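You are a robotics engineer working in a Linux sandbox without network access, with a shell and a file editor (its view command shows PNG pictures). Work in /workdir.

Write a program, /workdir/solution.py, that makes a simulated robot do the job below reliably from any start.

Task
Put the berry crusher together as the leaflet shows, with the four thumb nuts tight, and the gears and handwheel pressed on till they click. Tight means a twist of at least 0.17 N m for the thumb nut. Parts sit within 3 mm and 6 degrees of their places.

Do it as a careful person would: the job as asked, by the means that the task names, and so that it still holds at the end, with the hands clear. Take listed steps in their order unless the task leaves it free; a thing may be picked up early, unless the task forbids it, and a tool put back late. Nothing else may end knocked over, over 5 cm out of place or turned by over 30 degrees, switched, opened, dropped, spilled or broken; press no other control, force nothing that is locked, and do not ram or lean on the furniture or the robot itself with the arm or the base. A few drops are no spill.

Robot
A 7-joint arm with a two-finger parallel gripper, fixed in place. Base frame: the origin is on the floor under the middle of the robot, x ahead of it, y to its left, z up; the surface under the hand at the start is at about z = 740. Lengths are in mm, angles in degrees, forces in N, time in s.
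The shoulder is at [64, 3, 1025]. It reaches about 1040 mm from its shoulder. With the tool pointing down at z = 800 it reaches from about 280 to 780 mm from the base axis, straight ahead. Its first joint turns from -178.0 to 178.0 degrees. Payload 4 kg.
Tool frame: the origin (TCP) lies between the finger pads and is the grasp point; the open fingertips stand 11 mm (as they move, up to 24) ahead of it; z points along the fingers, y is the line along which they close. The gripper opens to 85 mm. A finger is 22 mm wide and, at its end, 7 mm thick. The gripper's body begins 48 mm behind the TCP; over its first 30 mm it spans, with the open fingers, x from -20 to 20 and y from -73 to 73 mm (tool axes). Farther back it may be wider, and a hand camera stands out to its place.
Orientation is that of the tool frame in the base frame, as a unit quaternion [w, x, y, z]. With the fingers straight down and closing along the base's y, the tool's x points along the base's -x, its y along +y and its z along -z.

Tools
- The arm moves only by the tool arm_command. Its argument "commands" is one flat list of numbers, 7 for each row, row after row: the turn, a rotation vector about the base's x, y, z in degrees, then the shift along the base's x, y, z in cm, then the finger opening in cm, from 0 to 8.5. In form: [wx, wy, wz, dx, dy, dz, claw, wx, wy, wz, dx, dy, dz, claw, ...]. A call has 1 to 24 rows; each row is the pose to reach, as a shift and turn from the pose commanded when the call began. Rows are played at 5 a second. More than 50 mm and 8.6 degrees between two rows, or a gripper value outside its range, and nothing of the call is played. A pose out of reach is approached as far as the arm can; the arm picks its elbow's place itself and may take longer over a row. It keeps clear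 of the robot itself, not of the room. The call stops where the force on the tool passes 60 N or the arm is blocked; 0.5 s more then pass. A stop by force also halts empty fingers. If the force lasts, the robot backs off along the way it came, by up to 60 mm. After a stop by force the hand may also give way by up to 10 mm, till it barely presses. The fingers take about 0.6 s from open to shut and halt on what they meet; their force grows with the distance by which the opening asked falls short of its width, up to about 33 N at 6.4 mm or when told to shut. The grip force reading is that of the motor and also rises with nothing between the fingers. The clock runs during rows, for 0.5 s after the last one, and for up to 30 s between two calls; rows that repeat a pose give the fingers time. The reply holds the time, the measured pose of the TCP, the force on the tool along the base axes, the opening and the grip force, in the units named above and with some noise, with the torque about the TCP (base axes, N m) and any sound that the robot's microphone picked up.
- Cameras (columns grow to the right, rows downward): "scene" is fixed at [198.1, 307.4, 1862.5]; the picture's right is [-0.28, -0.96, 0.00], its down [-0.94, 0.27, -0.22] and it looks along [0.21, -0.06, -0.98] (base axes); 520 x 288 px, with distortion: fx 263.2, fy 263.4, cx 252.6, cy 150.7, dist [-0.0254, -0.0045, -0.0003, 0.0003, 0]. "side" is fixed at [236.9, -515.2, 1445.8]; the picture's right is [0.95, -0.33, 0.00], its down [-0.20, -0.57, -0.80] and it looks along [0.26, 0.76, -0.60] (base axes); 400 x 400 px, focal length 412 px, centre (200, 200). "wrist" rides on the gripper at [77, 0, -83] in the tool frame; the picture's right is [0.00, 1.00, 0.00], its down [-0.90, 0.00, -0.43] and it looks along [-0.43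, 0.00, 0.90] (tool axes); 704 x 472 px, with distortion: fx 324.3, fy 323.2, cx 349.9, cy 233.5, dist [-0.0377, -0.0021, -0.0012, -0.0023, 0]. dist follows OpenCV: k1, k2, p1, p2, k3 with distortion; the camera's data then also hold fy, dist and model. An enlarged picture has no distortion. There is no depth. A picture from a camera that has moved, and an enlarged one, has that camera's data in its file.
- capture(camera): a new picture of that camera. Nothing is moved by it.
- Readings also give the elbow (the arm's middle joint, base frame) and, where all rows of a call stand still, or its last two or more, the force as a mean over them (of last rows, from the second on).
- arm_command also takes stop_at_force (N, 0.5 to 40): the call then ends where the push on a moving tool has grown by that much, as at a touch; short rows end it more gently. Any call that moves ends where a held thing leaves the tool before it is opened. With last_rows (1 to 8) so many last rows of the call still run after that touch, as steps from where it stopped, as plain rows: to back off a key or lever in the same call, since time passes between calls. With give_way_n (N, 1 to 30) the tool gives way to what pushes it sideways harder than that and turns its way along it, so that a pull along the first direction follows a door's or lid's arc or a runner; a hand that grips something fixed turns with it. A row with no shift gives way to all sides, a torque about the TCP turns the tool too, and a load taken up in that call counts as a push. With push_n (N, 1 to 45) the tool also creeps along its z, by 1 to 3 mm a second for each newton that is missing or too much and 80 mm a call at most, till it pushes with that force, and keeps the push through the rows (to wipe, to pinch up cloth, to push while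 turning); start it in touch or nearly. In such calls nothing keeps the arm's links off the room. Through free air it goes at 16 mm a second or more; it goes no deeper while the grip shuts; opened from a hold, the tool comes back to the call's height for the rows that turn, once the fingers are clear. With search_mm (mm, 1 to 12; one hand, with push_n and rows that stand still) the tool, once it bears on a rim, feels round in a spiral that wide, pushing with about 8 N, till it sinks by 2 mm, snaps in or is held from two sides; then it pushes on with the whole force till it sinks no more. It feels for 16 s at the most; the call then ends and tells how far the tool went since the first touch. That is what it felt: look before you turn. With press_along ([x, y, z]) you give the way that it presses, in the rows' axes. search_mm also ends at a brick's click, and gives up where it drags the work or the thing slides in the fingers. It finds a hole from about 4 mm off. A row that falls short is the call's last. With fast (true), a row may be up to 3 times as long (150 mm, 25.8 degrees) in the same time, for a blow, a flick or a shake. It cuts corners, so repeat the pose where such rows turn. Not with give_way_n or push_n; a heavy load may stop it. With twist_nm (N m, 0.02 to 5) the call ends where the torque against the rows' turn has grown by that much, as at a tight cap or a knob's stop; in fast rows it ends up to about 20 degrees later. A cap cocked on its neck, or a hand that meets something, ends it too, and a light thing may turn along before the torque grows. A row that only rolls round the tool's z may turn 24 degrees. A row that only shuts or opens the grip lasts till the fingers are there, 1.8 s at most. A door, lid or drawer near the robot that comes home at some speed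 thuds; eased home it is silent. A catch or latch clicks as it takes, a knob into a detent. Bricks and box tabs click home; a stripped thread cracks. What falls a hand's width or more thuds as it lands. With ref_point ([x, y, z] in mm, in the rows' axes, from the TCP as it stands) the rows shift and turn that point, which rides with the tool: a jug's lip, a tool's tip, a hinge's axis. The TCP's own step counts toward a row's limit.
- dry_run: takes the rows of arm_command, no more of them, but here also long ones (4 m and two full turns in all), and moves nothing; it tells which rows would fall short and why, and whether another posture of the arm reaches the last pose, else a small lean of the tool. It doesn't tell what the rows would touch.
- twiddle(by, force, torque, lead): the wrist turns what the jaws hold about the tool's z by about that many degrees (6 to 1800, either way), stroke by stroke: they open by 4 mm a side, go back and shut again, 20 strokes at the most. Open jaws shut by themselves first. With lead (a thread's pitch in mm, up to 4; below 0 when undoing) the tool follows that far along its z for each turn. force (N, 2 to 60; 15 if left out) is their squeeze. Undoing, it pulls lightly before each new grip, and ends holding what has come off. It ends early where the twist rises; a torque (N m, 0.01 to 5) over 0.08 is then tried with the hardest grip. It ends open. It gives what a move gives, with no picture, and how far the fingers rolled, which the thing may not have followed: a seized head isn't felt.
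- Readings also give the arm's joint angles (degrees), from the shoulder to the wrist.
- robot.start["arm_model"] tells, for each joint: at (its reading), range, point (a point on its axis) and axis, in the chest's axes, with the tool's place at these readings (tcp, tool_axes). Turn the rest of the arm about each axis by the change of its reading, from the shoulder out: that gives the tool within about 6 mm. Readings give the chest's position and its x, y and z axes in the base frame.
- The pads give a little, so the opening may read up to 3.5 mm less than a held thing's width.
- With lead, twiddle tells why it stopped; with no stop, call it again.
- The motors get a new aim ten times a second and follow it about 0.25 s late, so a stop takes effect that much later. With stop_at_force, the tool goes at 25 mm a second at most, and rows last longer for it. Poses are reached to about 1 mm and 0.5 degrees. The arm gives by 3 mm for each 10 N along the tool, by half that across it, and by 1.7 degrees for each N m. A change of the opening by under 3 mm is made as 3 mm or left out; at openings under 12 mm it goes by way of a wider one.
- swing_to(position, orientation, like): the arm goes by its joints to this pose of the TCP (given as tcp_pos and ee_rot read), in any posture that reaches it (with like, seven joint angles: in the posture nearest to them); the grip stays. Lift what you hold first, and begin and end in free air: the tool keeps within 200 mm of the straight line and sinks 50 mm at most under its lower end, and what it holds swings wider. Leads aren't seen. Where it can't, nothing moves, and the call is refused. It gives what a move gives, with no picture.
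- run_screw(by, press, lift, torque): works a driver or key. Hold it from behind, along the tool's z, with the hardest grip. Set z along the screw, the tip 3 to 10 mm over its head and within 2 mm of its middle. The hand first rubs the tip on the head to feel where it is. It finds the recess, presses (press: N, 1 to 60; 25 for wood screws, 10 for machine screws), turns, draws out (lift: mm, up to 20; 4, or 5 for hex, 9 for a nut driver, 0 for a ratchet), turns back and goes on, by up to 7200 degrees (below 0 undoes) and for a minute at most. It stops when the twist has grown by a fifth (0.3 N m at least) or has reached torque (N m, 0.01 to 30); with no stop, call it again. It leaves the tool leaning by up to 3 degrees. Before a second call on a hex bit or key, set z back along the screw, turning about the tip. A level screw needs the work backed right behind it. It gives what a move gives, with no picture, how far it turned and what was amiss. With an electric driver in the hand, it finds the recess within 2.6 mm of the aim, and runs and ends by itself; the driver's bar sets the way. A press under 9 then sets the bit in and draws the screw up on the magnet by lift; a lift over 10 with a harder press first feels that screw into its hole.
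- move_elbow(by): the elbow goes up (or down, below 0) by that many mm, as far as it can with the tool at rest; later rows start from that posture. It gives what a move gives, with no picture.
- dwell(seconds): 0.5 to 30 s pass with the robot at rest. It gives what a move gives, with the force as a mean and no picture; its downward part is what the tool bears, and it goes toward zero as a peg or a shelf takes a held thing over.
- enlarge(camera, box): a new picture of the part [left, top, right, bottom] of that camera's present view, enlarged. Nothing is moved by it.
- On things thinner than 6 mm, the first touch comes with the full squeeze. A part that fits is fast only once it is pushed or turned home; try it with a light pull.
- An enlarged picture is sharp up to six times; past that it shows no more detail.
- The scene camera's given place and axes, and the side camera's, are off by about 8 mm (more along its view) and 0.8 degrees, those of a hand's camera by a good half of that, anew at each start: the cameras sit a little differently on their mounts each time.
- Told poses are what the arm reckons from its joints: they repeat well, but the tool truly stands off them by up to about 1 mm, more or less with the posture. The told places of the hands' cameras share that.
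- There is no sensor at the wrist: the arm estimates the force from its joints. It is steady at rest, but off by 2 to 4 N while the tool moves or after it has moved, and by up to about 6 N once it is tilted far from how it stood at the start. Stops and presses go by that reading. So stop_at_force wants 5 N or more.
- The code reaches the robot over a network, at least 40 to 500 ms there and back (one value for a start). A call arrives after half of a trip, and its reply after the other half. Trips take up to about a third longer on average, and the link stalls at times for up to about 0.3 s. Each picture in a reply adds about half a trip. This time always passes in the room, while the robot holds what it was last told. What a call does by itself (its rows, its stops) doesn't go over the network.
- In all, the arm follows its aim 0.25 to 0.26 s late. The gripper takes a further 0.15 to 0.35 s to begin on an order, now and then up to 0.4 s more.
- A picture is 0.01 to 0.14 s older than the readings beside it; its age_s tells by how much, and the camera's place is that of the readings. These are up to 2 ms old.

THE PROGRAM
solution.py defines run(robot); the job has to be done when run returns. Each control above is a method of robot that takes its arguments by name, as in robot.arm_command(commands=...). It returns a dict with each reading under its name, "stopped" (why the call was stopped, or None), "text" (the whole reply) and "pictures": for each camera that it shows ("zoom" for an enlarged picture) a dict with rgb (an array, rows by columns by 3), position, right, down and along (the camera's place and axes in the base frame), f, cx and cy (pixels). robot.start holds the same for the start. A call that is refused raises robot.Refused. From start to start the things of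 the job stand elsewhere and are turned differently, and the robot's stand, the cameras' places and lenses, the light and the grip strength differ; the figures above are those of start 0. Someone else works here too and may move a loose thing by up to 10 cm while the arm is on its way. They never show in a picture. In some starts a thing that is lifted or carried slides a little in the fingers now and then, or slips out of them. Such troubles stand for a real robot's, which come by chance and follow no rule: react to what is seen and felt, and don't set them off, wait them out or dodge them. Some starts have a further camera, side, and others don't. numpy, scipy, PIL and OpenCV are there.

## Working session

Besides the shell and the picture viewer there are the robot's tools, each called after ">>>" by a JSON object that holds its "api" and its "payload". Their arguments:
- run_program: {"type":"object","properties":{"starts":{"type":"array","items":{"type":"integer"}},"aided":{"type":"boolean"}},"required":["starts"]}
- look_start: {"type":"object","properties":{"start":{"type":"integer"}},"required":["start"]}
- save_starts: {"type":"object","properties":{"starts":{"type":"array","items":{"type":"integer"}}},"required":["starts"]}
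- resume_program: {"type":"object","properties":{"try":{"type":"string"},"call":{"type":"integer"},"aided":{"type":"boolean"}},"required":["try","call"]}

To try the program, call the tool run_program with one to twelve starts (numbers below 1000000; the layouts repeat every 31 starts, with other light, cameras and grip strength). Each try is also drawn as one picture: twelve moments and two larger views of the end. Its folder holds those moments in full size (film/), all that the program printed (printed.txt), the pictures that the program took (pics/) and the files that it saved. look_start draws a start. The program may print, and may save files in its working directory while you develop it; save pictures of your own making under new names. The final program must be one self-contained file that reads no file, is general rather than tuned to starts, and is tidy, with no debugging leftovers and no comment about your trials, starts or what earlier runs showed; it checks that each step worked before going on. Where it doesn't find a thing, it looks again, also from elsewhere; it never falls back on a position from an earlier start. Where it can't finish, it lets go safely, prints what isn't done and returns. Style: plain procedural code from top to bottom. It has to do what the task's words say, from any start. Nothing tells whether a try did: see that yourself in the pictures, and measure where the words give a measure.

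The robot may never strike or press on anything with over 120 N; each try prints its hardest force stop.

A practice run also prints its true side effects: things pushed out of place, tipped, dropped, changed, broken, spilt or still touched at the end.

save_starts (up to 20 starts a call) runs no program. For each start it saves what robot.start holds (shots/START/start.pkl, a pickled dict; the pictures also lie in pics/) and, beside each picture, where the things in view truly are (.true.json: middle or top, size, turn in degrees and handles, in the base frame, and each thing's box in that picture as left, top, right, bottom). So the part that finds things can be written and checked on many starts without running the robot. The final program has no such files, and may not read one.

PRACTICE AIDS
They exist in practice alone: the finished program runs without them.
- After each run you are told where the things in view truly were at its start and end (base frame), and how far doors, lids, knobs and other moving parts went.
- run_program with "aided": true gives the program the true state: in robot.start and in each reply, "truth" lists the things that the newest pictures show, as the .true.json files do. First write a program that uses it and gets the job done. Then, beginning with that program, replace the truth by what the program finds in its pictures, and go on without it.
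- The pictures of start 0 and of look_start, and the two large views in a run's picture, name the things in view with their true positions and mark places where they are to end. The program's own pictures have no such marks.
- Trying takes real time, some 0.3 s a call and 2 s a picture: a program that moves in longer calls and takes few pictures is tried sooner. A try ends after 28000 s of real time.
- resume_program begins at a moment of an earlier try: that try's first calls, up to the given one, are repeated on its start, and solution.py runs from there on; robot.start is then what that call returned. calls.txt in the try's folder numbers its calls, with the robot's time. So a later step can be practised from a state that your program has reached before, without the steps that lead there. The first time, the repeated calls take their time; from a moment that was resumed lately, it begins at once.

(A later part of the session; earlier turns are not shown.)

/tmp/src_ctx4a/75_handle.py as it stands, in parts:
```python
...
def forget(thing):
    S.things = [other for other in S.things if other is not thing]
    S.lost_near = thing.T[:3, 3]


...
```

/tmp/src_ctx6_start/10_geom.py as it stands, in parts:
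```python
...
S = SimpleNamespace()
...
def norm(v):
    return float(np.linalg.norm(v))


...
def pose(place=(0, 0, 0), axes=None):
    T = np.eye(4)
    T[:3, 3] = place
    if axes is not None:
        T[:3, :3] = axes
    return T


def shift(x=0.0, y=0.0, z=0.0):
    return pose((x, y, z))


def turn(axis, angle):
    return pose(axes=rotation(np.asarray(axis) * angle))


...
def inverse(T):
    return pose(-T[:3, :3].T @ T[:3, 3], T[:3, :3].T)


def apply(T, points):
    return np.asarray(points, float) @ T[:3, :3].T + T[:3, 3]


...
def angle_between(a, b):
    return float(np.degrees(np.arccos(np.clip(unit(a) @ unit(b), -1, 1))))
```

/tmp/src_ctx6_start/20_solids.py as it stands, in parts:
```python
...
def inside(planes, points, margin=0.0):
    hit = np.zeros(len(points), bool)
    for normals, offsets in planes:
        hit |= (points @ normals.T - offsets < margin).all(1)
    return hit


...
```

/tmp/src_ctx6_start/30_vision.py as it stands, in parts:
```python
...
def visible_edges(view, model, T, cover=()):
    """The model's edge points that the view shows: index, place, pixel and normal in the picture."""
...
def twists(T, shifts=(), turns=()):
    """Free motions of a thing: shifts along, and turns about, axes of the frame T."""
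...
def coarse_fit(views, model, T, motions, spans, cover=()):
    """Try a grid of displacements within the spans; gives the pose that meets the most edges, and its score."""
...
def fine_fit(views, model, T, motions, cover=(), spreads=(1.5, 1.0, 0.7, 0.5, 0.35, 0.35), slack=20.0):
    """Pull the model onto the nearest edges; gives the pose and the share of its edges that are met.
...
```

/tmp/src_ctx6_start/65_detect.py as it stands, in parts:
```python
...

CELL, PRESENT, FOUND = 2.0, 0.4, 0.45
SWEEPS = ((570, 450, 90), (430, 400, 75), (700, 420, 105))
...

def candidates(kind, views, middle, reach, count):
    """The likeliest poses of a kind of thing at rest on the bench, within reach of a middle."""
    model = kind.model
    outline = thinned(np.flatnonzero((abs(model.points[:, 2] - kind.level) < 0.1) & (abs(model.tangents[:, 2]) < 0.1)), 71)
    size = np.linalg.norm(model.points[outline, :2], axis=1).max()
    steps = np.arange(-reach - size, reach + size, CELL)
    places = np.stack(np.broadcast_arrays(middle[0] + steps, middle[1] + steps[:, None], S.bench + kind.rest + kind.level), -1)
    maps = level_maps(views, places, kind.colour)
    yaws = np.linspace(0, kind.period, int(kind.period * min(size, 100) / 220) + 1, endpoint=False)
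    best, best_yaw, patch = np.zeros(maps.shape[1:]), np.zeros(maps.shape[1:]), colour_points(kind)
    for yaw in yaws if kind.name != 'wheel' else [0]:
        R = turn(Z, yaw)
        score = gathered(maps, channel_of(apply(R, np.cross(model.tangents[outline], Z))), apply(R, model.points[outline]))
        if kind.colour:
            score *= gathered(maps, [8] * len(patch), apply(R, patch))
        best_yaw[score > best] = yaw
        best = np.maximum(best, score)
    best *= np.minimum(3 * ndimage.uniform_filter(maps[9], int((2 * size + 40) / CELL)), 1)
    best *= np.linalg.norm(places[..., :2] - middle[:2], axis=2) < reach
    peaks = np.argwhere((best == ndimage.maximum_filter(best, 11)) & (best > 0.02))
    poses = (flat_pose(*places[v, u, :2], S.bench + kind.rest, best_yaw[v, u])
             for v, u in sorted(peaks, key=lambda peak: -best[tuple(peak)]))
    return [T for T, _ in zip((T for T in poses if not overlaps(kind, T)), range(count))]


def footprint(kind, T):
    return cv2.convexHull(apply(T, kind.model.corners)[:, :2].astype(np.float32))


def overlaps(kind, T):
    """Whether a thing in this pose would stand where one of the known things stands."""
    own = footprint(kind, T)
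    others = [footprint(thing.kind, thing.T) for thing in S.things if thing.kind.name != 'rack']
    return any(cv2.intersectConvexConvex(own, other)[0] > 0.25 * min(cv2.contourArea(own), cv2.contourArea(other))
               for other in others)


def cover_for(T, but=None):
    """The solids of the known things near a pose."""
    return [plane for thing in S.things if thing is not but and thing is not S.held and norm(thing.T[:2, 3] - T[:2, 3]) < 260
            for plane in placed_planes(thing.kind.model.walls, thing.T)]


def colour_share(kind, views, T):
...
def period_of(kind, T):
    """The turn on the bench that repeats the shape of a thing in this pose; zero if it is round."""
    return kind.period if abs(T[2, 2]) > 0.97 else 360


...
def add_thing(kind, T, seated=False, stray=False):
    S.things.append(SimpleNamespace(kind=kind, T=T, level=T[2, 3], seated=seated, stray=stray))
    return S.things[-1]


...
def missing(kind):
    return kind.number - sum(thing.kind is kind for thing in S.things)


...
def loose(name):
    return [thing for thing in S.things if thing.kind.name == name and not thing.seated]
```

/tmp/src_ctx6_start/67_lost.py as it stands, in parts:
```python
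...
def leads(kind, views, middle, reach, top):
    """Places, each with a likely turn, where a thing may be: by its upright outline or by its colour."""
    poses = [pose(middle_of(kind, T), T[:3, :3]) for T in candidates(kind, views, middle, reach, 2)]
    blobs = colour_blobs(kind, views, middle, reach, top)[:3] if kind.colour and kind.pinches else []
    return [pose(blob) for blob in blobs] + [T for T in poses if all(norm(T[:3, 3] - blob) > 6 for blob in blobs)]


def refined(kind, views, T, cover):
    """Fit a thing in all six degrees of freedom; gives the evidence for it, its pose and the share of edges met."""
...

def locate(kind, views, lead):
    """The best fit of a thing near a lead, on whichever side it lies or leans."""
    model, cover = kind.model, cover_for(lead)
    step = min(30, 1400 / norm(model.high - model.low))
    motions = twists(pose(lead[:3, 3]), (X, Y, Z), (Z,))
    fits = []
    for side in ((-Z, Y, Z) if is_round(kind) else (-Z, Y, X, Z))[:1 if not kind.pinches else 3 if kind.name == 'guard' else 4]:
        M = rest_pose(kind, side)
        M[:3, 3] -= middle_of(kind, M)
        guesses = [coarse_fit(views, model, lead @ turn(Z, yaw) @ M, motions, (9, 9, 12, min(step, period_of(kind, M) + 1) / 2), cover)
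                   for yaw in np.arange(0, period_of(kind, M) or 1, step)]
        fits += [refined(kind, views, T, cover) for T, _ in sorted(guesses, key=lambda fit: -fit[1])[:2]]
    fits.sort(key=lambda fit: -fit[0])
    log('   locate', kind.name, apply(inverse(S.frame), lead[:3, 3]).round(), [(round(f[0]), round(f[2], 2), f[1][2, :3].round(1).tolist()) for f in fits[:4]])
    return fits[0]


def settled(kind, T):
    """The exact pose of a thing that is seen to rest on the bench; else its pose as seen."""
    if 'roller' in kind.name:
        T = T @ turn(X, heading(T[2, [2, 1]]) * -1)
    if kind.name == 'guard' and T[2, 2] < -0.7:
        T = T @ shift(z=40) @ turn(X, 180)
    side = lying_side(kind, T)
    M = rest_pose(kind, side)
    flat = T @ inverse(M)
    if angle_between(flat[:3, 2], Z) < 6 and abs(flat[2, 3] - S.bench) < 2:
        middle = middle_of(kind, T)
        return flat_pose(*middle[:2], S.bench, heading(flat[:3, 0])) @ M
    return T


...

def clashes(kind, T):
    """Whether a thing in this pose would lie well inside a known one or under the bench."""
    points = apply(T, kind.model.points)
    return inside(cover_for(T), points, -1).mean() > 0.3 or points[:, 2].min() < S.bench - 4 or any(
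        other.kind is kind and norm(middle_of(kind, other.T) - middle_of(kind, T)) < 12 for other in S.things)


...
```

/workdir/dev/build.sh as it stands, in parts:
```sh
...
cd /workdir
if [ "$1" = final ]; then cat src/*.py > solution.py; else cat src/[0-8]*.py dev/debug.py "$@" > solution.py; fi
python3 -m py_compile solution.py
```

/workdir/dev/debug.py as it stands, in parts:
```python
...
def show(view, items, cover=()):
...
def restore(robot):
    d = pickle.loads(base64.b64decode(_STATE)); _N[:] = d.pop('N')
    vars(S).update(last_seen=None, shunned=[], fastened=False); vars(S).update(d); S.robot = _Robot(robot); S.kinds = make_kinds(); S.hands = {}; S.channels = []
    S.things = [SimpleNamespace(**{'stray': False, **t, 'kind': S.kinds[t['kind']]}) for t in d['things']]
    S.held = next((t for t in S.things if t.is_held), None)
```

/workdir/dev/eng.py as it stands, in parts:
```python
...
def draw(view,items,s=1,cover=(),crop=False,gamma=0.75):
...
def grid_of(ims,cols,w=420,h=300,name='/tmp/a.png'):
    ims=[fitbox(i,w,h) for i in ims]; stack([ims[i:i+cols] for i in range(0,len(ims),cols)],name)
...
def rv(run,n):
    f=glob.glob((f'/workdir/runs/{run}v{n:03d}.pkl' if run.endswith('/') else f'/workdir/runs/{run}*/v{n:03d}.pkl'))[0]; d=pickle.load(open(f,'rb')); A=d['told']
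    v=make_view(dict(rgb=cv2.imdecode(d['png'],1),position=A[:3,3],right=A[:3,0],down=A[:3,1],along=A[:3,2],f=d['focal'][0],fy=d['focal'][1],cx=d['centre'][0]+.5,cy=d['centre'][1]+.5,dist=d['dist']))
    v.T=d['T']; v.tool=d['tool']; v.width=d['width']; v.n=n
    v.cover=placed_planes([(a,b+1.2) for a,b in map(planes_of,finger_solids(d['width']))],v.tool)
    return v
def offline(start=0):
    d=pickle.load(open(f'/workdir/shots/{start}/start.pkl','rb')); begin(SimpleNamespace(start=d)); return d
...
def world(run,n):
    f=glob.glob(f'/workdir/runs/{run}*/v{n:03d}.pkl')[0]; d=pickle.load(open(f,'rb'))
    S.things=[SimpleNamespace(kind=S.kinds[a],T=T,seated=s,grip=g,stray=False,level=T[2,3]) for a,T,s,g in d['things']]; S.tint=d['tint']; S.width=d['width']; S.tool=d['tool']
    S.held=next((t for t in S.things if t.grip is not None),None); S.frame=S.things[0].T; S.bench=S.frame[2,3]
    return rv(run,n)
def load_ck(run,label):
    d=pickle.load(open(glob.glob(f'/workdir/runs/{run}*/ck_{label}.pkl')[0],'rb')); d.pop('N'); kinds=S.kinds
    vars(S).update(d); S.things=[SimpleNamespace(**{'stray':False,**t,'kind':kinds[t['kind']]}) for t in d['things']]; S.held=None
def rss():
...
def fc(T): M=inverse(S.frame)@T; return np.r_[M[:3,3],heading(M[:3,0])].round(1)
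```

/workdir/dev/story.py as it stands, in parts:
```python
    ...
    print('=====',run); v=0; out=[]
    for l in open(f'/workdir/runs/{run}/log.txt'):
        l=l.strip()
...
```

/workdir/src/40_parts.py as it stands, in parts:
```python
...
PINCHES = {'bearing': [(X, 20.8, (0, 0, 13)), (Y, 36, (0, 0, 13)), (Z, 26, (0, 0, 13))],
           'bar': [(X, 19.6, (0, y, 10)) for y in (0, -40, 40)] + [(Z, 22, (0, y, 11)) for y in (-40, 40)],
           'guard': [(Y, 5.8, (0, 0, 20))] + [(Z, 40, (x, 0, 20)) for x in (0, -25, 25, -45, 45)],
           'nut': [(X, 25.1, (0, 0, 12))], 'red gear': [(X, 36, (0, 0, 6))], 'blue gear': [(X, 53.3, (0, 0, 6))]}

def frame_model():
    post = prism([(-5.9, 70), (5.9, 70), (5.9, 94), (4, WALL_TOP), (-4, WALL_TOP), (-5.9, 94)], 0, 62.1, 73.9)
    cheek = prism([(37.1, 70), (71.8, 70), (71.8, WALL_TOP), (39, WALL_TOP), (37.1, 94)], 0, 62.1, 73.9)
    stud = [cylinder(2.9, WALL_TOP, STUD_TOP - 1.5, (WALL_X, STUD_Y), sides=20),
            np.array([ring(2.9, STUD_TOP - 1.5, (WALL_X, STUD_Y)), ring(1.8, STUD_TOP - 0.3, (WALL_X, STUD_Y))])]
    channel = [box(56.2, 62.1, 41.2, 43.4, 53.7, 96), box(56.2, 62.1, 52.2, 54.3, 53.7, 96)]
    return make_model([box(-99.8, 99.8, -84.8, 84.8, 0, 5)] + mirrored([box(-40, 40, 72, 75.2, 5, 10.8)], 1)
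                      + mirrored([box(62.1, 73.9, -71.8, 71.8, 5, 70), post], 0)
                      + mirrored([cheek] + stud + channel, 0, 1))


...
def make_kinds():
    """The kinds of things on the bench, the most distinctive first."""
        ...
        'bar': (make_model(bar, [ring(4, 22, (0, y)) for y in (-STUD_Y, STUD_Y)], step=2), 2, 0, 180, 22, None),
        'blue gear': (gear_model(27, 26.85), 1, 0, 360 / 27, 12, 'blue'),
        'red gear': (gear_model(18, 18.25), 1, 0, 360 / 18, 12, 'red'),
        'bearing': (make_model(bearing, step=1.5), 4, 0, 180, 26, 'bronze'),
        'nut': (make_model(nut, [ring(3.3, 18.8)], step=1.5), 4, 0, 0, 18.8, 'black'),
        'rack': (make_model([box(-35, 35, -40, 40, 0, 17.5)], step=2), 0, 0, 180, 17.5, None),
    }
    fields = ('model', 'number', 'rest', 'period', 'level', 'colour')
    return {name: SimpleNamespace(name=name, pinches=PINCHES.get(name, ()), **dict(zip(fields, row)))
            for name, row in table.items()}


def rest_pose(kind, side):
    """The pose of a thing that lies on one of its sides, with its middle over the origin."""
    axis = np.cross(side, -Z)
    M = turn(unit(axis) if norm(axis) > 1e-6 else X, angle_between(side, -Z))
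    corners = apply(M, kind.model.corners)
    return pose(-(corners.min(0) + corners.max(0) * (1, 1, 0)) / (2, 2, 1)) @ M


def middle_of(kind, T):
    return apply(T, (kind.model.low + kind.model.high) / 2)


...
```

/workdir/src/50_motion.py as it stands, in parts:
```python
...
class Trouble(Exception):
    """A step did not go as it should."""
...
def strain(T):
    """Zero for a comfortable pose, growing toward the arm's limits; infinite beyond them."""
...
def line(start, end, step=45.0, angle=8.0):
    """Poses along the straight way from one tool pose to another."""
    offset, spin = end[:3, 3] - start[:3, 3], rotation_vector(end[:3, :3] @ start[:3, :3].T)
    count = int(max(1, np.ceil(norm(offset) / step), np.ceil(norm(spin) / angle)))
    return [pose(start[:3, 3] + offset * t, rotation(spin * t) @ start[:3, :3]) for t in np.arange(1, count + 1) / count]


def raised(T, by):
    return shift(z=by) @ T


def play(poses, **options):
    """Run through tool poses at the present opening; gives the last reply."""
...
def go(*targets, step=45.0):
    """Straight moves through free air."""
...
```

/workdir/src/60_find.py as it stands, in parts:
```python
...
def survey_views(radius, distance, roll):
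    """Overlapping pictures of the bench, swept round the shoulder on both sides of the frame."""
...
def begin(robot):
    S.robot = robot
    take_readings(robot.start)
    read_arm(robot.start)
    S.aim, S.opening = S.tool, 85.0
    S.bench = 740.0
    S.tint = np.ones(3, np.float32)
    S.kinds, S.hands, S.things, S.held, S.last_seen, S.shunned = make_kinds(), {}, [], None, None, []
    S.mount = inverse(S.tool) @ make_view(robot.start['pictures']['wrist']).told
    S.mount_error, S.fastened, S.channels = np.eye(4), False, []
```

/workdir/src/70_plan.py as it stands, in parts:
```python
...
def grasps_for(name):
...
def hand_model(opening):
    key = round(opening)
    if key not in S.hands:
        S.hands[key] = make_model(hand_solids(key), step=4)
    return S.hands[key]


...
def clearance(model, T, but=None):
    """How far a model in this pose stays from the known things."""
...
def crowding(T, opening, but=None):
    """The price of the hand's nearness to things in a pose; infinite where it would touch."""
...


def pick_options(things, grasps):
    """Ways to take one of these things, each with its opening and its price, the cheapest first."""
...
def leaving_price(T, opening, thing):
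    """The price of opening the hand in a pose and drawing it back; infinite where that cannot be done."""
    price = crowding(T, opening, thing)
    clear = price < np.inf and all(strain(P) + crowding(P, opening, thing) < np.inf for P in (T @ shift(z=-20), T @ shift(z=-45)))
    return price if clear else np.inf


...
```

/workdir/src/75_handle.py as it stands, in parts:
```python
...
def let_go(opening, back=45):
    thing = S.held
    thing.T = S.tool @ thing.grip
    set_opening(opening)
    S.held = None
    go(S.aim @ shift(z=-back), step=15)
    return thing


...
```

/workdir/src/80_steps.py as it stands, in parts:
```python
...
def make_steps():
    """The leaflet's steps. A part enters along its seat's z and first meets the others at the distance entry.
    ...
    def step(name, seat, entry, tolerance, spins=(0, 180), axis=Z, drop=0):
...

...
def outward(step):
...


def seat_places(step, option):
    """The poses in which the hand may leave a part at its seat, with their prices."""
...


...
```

```bash
cd /workdir && cat > /tmp/q.py <<'EOF'
exec(open('dev/eng.py').read())
offline(0); steps=make_steps(); step=steps[6]
load_ck('019_start41','s6'); S.shunned=[]
opts=list(islice(pick_options(loose(step.name), grasps_for(step.name)),12))
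for c,o in opts:
    rows=[]
    for P,pr in seat_places(step,o):
        T=P@o.G
        if strain(T)<np.inf and crowding(T,44,o.thing)<np.inf: rows.append((round(angle_between(T[:3,2],-Z)),round(strain(T),1),round(strain(pose(outward(step)*58)@T),1),[round(clearance(hand_model(44),T@shift(z=-b),o.thing),1) for b in (0,20,45)],[round(strain(T@shift(z=-b)),1) for b in (20,45)]))
    print(round(c,1),o.tilt,rows[:3])
EOF
python3 /tmp/q.py | sed 's/np.float64//g'; grep -n -B3 -A22 "PLAN red roller" runs/019_start41/log.txt | cut -c1-200
```

```text
0.0 0 [(45, 1.3, 1.1, [(2.3), (19.4), (22.1)], [1.6, inf])]
0.0 0 [(45, 1.3, 1.1, [(2.3), (19.4), (22.1)], [1.6, inf])]
1.0 -8 [(46, 3.5, 2.7, [(2.3), (19.7), (24.9)], [3.7, inf])]
1.0 8 [(46, 3.6, 2.8, [(2.3), (16.6), (19.6)], [3.9, inf])]
1.0 -8 [(46, 3.6, 2.8, [(2.3), (16.6), (19.6)], [3.9, inf])]
1.0 8 [(46, 3.5, 2.7, [(2.3), (19.7), (24.9)], [3.7, inf])]
2.0 -16 [(47, 0.2, 2.7, [(2.2), (17.8), (20.9)], [0.4, 3.6])]
2.0 16 []
2.0 -16 []
2.0 16 [(47, 0.2, 2.7, [(2.2), (17.8), (20.9)], [0.4, 3.6])]
2.7 0 [(40, 0.8, 0.7, [(1.8), (19.6), (21.9)], [1.0, 1.3]), (45, 1.3, 1.1, [(4.1), (20.9), (23.1)], [1.7, inf])]
2.7 0 [(40, 0.8, 0.7, [(1.8), (19.6), (21.9)], [1.0, 1.3]), (45, 1.3, 1.1, [(4.1), (20.9), (23.1)], [1.7, inf])]
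219-  frame [-0.06, 0.17, 0.17] 0.0 0.6
220-  SEAT blue roller [0.09, -0.49, -1.46] [0.18, 0.61, 0.31] 0.44
221-== checkpoint s6 call 204 t 369.7 j [50.0, 60.0, 10.0, 41.0, -8.0, 99.0, -88.0]
222:PLAN red roller 0 55 0.0 [[-0.0, 0.71, -0.71], [6.0, -29.73, 97.73]]
223-   view 78 call 208
224-  refit [1.11, 1.21, -0.26] 0.41 z -0.26 met 0.68
225-   view 79 call 210
226-  refit [-0.58, -0.56, 0.12] 0.35 z -0.15 met 0.63
227-   view 80 call 212
228-  refit [0.15, -0.04, 0.1] 0.0 z -0.04 met 0.47
229-  closed 38.5 off [-0.54, 0.29, 0.48]
230-   view 81 call 214
231-  grip [-0.1, 0.1, -0.0] [0.0, -0.6, -0.2] 0.6
232-   view 82 call 218
233-  grip [-0.1, 0.1, 0.2] [-0.0, -0.5, 0.0] 0.72
234-  frame [0.45, -0.04, 0.7] -0.06 0.73
235-   view 83 call 220
236-  grip [-0.4, 0.1, -0.0] [0.0, -0.7, -0.3] 0.81
237-  frame [0.36, 0.11, 0.6] -0.05 0.72
238-   view 84 call 225
239-  grip [0.0, -0.0, 0.1] [0.0, -0.8, -0.1] 0.85
240-  frame [-0.03, -0.0, 0.47] -0.06 0.73
241-  lined [0.22, 0.16, 29.45] [-0.26, -0.09, -0.27]
242-   view 85 call 227
243-  grip [0.0, -0.2, 0.3] [0.0, -0.7, -0.0] 0.54
244-  LOWERED [-0.39, 0.3, 0.09] 0.23 up 0.47
```

```bash
cd /workdir && python3 - <<'EOF'
def sub(f,a,b,n=1):
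    s=open(f).read(); assert s.count(a)>=1,(f,a); open(f,'w').write(s.replace(a,b) if n==0 else s.replace(a,b,n))
sub('src/70_plan.py','''    price = crowding(T, opening, thing)
    clear = price < np.inf and all(strain(P) + crowding(P, opening, thing) < np.inf for P in (T @ shift(z=-20), T @ shift(z=-45)))
    return price if clear else np.inf
''','''    price = crowding(T, opening, thing) if strain(T @ shift(z=-30)) < np.inf else np.inf
    clear = price < np.inf and all(crowding(T @ shift(z=-back), opening, thing) < np.inf for back in (20, 45))
    return price if clear else np.inf
''')
sub('src/75_handle.py','''    go(S.aim @ shift(z=-back), step=15)
    return thing''','''    reply = play(line(S.aim, S.aim @ shift(z=-back), 15) + [S.aim @ shift(z=-back)])
    if reply['stopped']:
        forget(thing)
        raise Trouble(f'the hand caught on its way back from the {thing.kind.name}')
    return thing''')
# --- lost parts
sub('src/65_detect.py','CELL, PRESENT, FOUND = 2.0, 0.4, 0.45','CELL, PRESENT, FOUND = 2.0, 0.4, 0.6')
sub('src/65_detect.py','''    return any(cv2.intersectConvexConvex(own, other)[0] > 0.25 * min(cv2.contourArea(own), cv2.contourArea(other))
               for other in others)''','''    return any(cv2.intersectConvexConvex(own, other)[0] > 0.25 * min(cv2.contourArea(own), cv2.contourArea(other))
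               for other in others)''')
EOF
cat > dev/l2.py <<'EOF'
exec(open('dev/eng.py').read())
offline(0)
def overlaps(kind,T):
    own = footprint(kind, T)
    others = [footprint(thing.kind, thing.T) for thing in S.things if thing.kind.name != 'rack']
    return sum(cv2.intersectConvexConvex(own, other)[0] for other in others) > 0.5 * cv2.contourArea(own)
def case(run,ns,name,guess):
    world(run,ns[0]); views=[rv(run,n) for n in ns]; kind=S.kinds[name]
    middle=apply(S.frame,guess); t=time.time()
    L=candidates(kind,views,middle,150,6)
    print(run,[fc(T) for T in L],round(time.time()-t,1))
    return [draw(v,[(kind.model,T) for T in L[:3]]+[(t.kind.model,t.T) for t in S.things if t.kind.name in('nut','red gear')]) for v in views]
ims=case('021_start2',(174,175,176),'bar',(190,-209,116))+case('021_start5',(82,83,84),'bar',(169,-170,84))+case('021_start6',(137,138,139),'bar',(108,-92,151))
grid_of(ims,3,500,340)
EOF
python3 dev/l2.py
```

```text
021_start2 [array([ 123.5, -219.7,    0. ,   60. ]), array([212.6, -68.3,   0. ,  99. ]), array([184.3, -68.3,   0. ,  99. ]), array([ 194.3, -270.6,    0. ,   90. ]), array([ 219.7, -270.6,    0. ,   90. ]), array([  81.1, -250.8,    0. ,   87. ])] 0.2
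021_start5 [array([ 204.4, -192. ,    0. ,  117. ]), array([  53. , -105.8,    0. ,   99. ]), array([ 260.9, -160.8,    0. ,  117. ]), array([ 282.1, -148.1,    0. ,  123. ]), array([ 222.7, -182. ,    0. ,  117. ]), array([ 249.6, -166.5,    0. ,  117. ])] 0.2
021_start6 [array([ 142.4, -126.7,    0. ,   92.8]), array([180.7, -56.9,   0. ,  98.8]), array([ 92.5, -92.5,   0. , -99.2]), array([174.8, -28.8,   0. , -93.2]), array([ 256.6,  -87.2,    0. , -120.2]), array([ 230.6,  -79.1,    0. , -123.2])] 0.2
```

View /tmp/a.png

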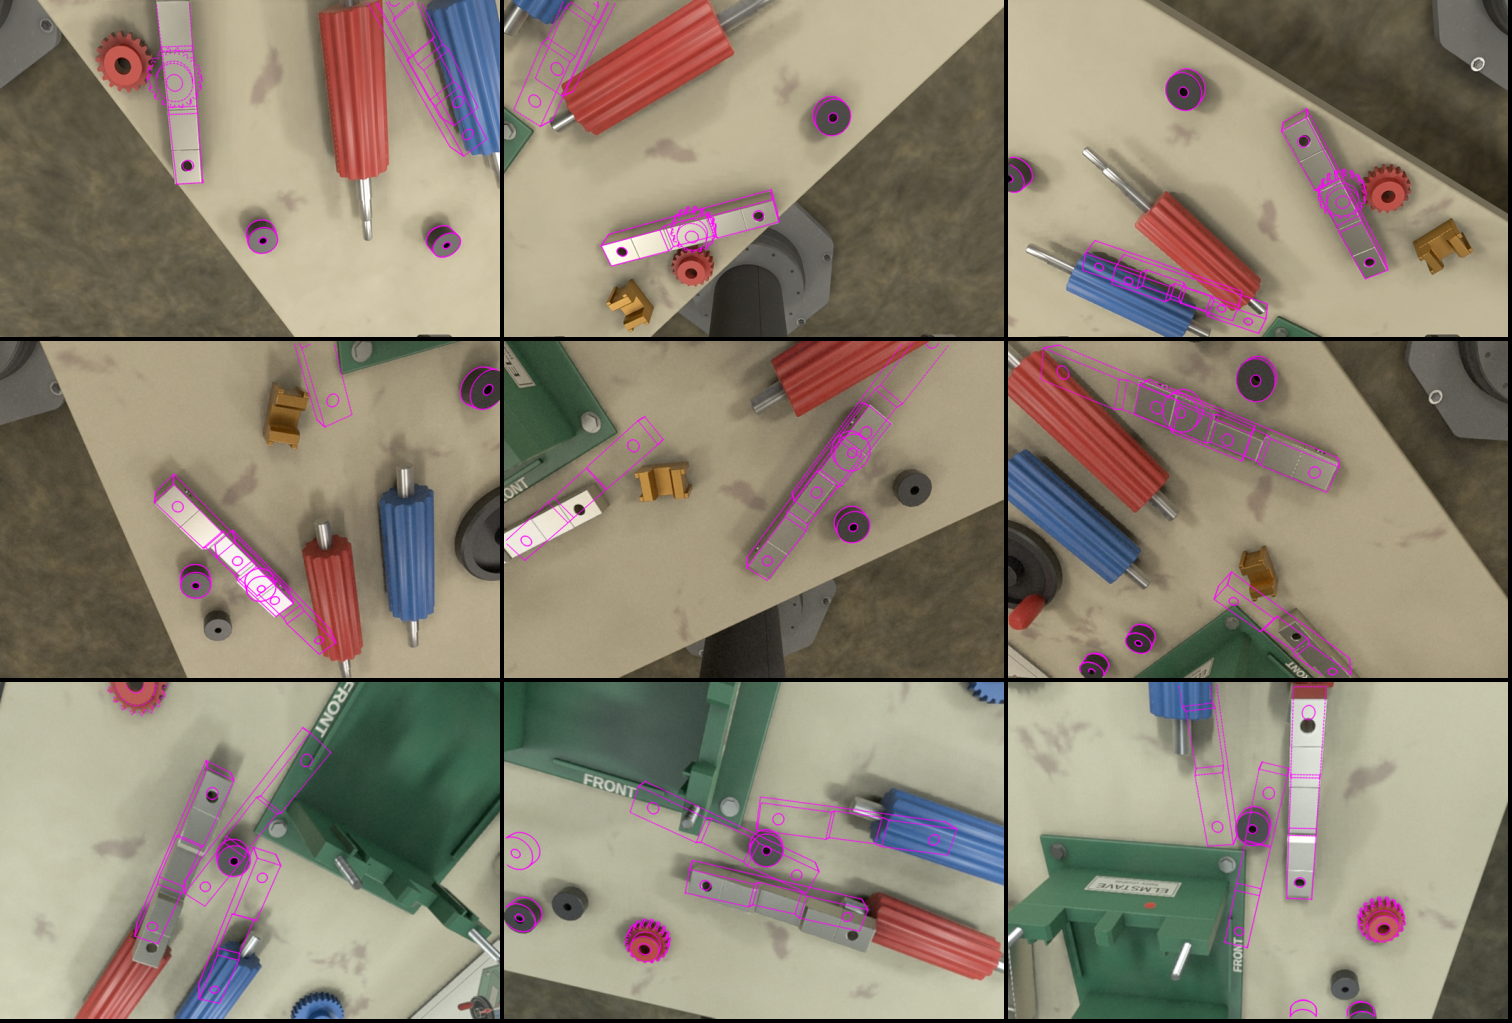

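```bash
cd /workdir && python3 - <<'EOF'
def sub(f,a,b,n=1):
    s=open(f).read(); assert s.count(a)>=1,(f,a); open(f,'w').write(s.replace(a,b) if n==0 else s.replace(a,b,n))
sub('src/65_detect.py','def candidates(kind, views, middle, reach, count):','def candidates(kind, views, middle, reach, count, overlap=0.25):')
sub('src/65_detect.py','    return [T for T, _ in zip((T for T in poses if not overlaps(kind, T)), range(count))]','    return list(islice((T for T in poses if not overlaps(kind, T, overlap)), count))')
sub('src/65_detect.py','def overlaps(kind, T):','def overlaps(kind, T, share=0.25):')
sub('src/65_detect.py','[0] > 0.25 * min(cv2','[0] > share * min(cv2')
s=open('src/67_lost.py').read()
s=s.replace('candidates(kind, views, middle, reach, 2)]','candidates(kind, views, middle, reach, 2, 0.6)]')
a=s.index('def locate('); b=s.index('def settled(')
s=s[:a]+'''def locate(kind, views, lead):
    """The best fit of a thing near a lead, on whichever side it lies or leans."""
    model, cover = kind.model, cover_for(lead)
    size = norm(model.high - model.low)
    step, motions = min(30, 1400 / size), twists(pose(lead[:3, 3]), (X, Y, Z), (X, Y, Z))
    fits = []
    for side in kind.sides:
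        M = rest_pose(kind, side)
        M[:3, 3] -= middle_of(kind, M)
        spans = (9, 9, 12, min(step, period_of(kind, M) + 1) / 2)
        guesses = [coarse_fit(views, model, lead @ turn(Z, yaw) @ M, motions[[0, 1, 2, 5]], spans, cover)
                   for yaw in np.arange(0, period_of(kind, M) or 1, step)]
        for T, _ in sorted(guesses, key=lambda fit: -fit[1])[:2]:
            leaning = coarse_fit(views, model, raised(T, 10), twists(pose(middle_of(kind, T) + 10 * Z), (Z,), (X, Y)), (18, 18, 18), cover)[0]
            fits += [refined(kind, views, start, cover) for start in (T, leaning)]
    fits.sort(key=lambda fit: -fit[0])
    log('   locate', kind.name, apply(inverse(S.frame), lead[:3, 3]).round(), [(round(f[0]), round(float(f[2]), 2), f[1][2, :3].round(1).tolist()) for f in fits[:4]])
    return fits[0]


'''+s[b:]
a=s.index('def clashes(')
s=s[:a]+'''def could_lie(kind, T):
    """Whether a thing in this pose rests on the bench or on other things, and not well inside them."""
    points = apply(T, kind.model.points)
    height = points[:, 2].min() - S.bench
    twin = any(other.kind is kind and norm(middle_of(kind, other.T) - middle_of(kind, T)) < 12 for other in S.things)
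    return not twin and inside(cover_for(T), points, -1).mean() < 0.3 and height > -4 and min(height, clearance(kind.model, T)) < 8


def identify(kind, views, guess, enough):
    """Add a thing to the known things if the views show enough of its edges in or round about a pose; tells if they do."""
    middle, fits = middle_of(kind, guess), []
    for lead in [None] + leads(kind, views, middle, 150, 150) + [pose(middle)]:
        evidence, T, met = refined(kind, views, guess, cover_for(guess)) if lead is None else locate(kind, views, lead)
        if met > enough * kind.plainness and colour_share(kind, views, T) > 0.3 and could_lie(kind, T):
            fits.append((evidence, T, met))
            if met > 0.75 * kind.plainness:
                break
    if fits:
        T = settled(kind, max(fits, key=lambda fit: fit[0])[1])
        log('FOUND', kind.name, apply(inverse(S.frame), middle_of(kind, T)), T[2, :3], max(fits, key=lambda fit: fit[0])[2])
        for view in views: show(view, [(kind.model, T)], cover_for(T))
        add_thing(kind, T, stray=True)
    return bool(fits)


def has_shifted(thing, views):
    """Whether the views have a good sight of a loose thing's place, and miss it there."""
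    model, cover = thing.kind.model, cover_for(thing.T, thing)
    if thing.seated or thing.kind.name in ('rack', 'leaflet'):
        return False
    if sum(len(visible_edges(view, model, thing.T, cover).index) > 0.2 * len(model.points) for view in views) < 2:
        return False
    met = fine_fit(views, model, thing.T, twists(thing.T, (X, Y, Z), (Z,)), cover, (2, 1.5, 1, 0.7, 0.5), 3)[1]
    log('   there?', thing.kind.name, met)
    return met < PRESENT * thing.kind.plainness


def inspect(kind, guess, enough):
    """Look closely for a thing in and round about a pose, and for the things that it may have pushed aside."""
    views = views_round(middle_of(kind, guess))
    if len(views) < 2:
        return
    shifted = [thing for thing in S.things if has_shifted(thing, views)]
    S.things = [thing for thing in S.things if not any(thing is other for other in shifted)]
    identify(kind, views, guess, enough)
    for thing in shifted:
        if identify(thing.kind, views, thing.T, FOUND):
            continue
        if could_lie(thing.kind, thing.T):
            S.things.append(thing)
        else:
            forget(thing)


def find_all(kind):
    """Look for things of a kind that are not where they were: round about, all over the bench, round about for less."""
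    last_seen = [S.last_seen.get(kind.name, S.frame)]
    for sweep, enough in [(None, FOUND), (SWEEPS[0], FOUND), (None, 0.45), (SWEEPS[1], FOUND), (SWEEPS[2], FOUND)]:
        if missing(kind):
            guesses = leads(kind, survey_views(*sweep), S.frame[:3, 3], 620, 24)[:3] + [S.frame] if sweep else last_seen
            for guess in guesses:
                if missing(kind):
                    inspect(kind, guess, enough)


def forget(thing):
    S.things = [other for other in S.things if other is not thing]
    S.last_seen[thing.kind.name] = thing.T


'''
open('src/67_lost.py','w').write(s)
sub('src/60_find.py','make_kinds(), {}, [], None, None, []','make_kinds(), {}, [], None, {}, []')
sub('dev/debug.py',"vars(S).update(d); S.robot","vars(S).update(d); S.last_seen = S.last_seen if isinstance(S.last_seen, dict) else {}; S.robot")
sub('dev/eng.py',"for t in d['things']]; S.held=None","for t in d['things']]; S.held=None; S.last_seen={}")
sub('src/40_parts.py',"""    return {name: SimpleNamespace(name=name, pinches=PINCHES.get(name, ()), **dict(zip(fields, row)))
            for name, row in table.items()}""","""    return {name: SimpleNamespace(name=name, pinches=PINCHES.get(name, ()), sides=SIDES.get(name, (-Z,)),
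                                  plainness=0.85 if 'roller' in name else 1, **dict(zip(fields, row)))
            for name, row in table.items()}""")
sub('src/40_parts.py',"\n\n\ndef frame_model","""
# The sides on which it may come to lie.
SIDES = {'bearing': (-Z, Y, X, Z), 'bar': (-Z, X, Z), 'guard': (-Z, Y, X),
         'nut': (-Z, Y, Z), 'red gear': (-Z, Y, Z), 'blue gear': (-Z, Y, Z)}


def frame_model""")
EOF
cat > dev/l3.py <<'EOF'
# replay the first inspect after each injected drop
exec(open('dev/eng.py').read())
import re
offline(0); ims=[]; want=sys.argv[1].split(',')
for st in sys.argv[2:]:
    run=f'021_start{st}'; L=open(f'runs/{run}/log.txt').read().split('\n')
    for i,l in enumerate(L):
        m=re.match(r'## DROP (.*) (natural|tilted) (\[.*\])',l)
        if not m or m[1] not in want: continue
        ns=[]
        for k in L[i+1:]:
            if k.strip().startswith('view'): ns.append(int(k.split()[1]))
            elif not k.strip().startswith(('>>','resync')): break
        ns=ns[:3]
        if len(ns)<3: continue
        world(run,ns[0]); S.held=None; S.last_seen={}; views=[rv(run,n) for n in ns]; kind=S.kinds[m[1]]; n0=list(S.things)
        views_round=lambda p: views
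        G=pose(apply(S.frame,eval(m[3])),S.frame[:3,:3]); t=time.time(); lines=[]
        log=lambda *a: lines.append(' '.join(str(np.round(x,2)) if isinstance(x,(np.ndarray,float)) else str(x) for x in a))
        inspect(kind,G,FOUND)
        new=[t_ for t_ in S.things if not any(t_ is o for o in n0)]
        print(run,ns[0],m[1],round(time.time()-t),'s',[x for x in lines if x.startswith('FOUND')],'there',[float(x.split()[-1]) for x in lines if 'there' in x],flush=True)
        if not any(t_.kind is kind for t_ in new): print(*[x[:200] for x in lines if 'locate' in x],sep='\n')
        for v in views[::2]:
            im=draw(v,[(t_.kind.model,t_.T) for t_ in new]); cv2.putText(im,f'{st}:{v.n}',(5,25),0,0.9,(0,255,255),2); ims.append(im)
grid_of(ims,4,440,300,f'/tmp/{want[0][:3]}.png')
EOF
(python3 dev/l3.py bar 1 2 3 4 5 6 7 8 > /tmp/o1 2>&1 &  python3 dev/l3.py guard 1 2 3 4 5 6 7 8 > /tmp/o2 2>&1; wait); cat /tmp/o1 /tmp/o2
```

```text
021_start1 102 bar 9 s ['FOUND bar [ -81.16 -120.61    9.8 ] [-1.  0.  0.] 0.79'] there [0.43, 0.79, 0.86, 0.92]
021_start2 174 bar 12 s ['FOUND bar [ 123.45 -220.03   11.  ] [0. 0. 1.] 0.76', 'FOUND red gear [  96.57 -245.03   10.2 ] [0. 0. 1.] 0.87'] there [0.2, 0.91, 0.97]
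021_start3 77 bar 8 s ['FOUND bar [-178.04   33.65   11.  ] [0. 0. 1.] 0.87'] there [0.76, 0.89]
021_start4 56 bar 11 s ['FOUND bar [  71.94 -172.55    9.8 ] [-1.  0.  0.] 0.86'] there [0.91, 0.85, 0.92, 0.96, 0.97]
021_start5 82 bar 11 s ['FOUND bar [ 205.86 -192.44    9.8 ] [-1.  0.  0.] 0.8', 'FOUND nut [ 273.38 -220.59    9.4 ] [0. 0. 1.] 0.97'] there [0.81, 0.84, 0.94, 0.21]
021_start6 137 bar 10 s ['FOUND bar [ 144.74 -126.32   30.19] [ 0.    0.27 -0.96] 0.82'] there [0.8, 0.92]
021_start7 86 bar 8 s ['FOUND bar [   9.82 -234.19   11.  ] [0. 0. 1.] 0.92'] there [0.89, 0.91, 0.97, 0.97, 0.98]
021_start8 56 bar 9 s ['FOUND bar [ -35.65 -160.56    9.8 ] [-1.  0.  0.] 0.78'] there [0.84, 0.86, 0.89, 0.91]
021_start1 50 guard 8 s ['FOUND guard [-288.27  -35.67    2.9 ] [ 0. -1.  0.] 0.78'] there [0.76, 0.96, 0.85, 0.84, 0.91]
021_start2 52 guard 49 s ['FOUND guard [-121.36   29.08   13.18] [ 0.05 -0.95 -0.31] 0.74'] there [0.43, 0.91, 0.9, 0.98]
021_start3 40 guard 8 s ['FOUND guard [-224.3    16.15    2.9 ] [ 0. -1.  0.] 0.81'] there [0.67, 0.9, 0.87]
021_start4 40 guard 17 s ['FOUND guard [-128.18  -13.67   20.  ] [0. 0. 1.] 0.94'] there [0.74, 0.94, 0.9, 0.89]
021_start5 40 guard 25 s ['FOUND guard [-190.59 -106.31   13.39] [-0.15 -0.99 -0.08] 0.81'] there [0.85, 0.93, 0.9, 0.82]
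021_start6 46 guard 21 s ['FOUND guard [-102.99 -107.36    2.9 ] [ 0. -1.  0.] 0.87', 'FOUND nut [ -17.56 -178.01    9.4 ] [0. 0. 1.] 0.97'] there [0.91, 0.71, 0.83, 0.07, 0.95]
021_start7 40 guard 16 s ['FOUND guard [ 20.02 -51.22  12.48] [ 0.06 -1.   -0.05] 0.88'] there [0.71, 0.92, 0.91]
```

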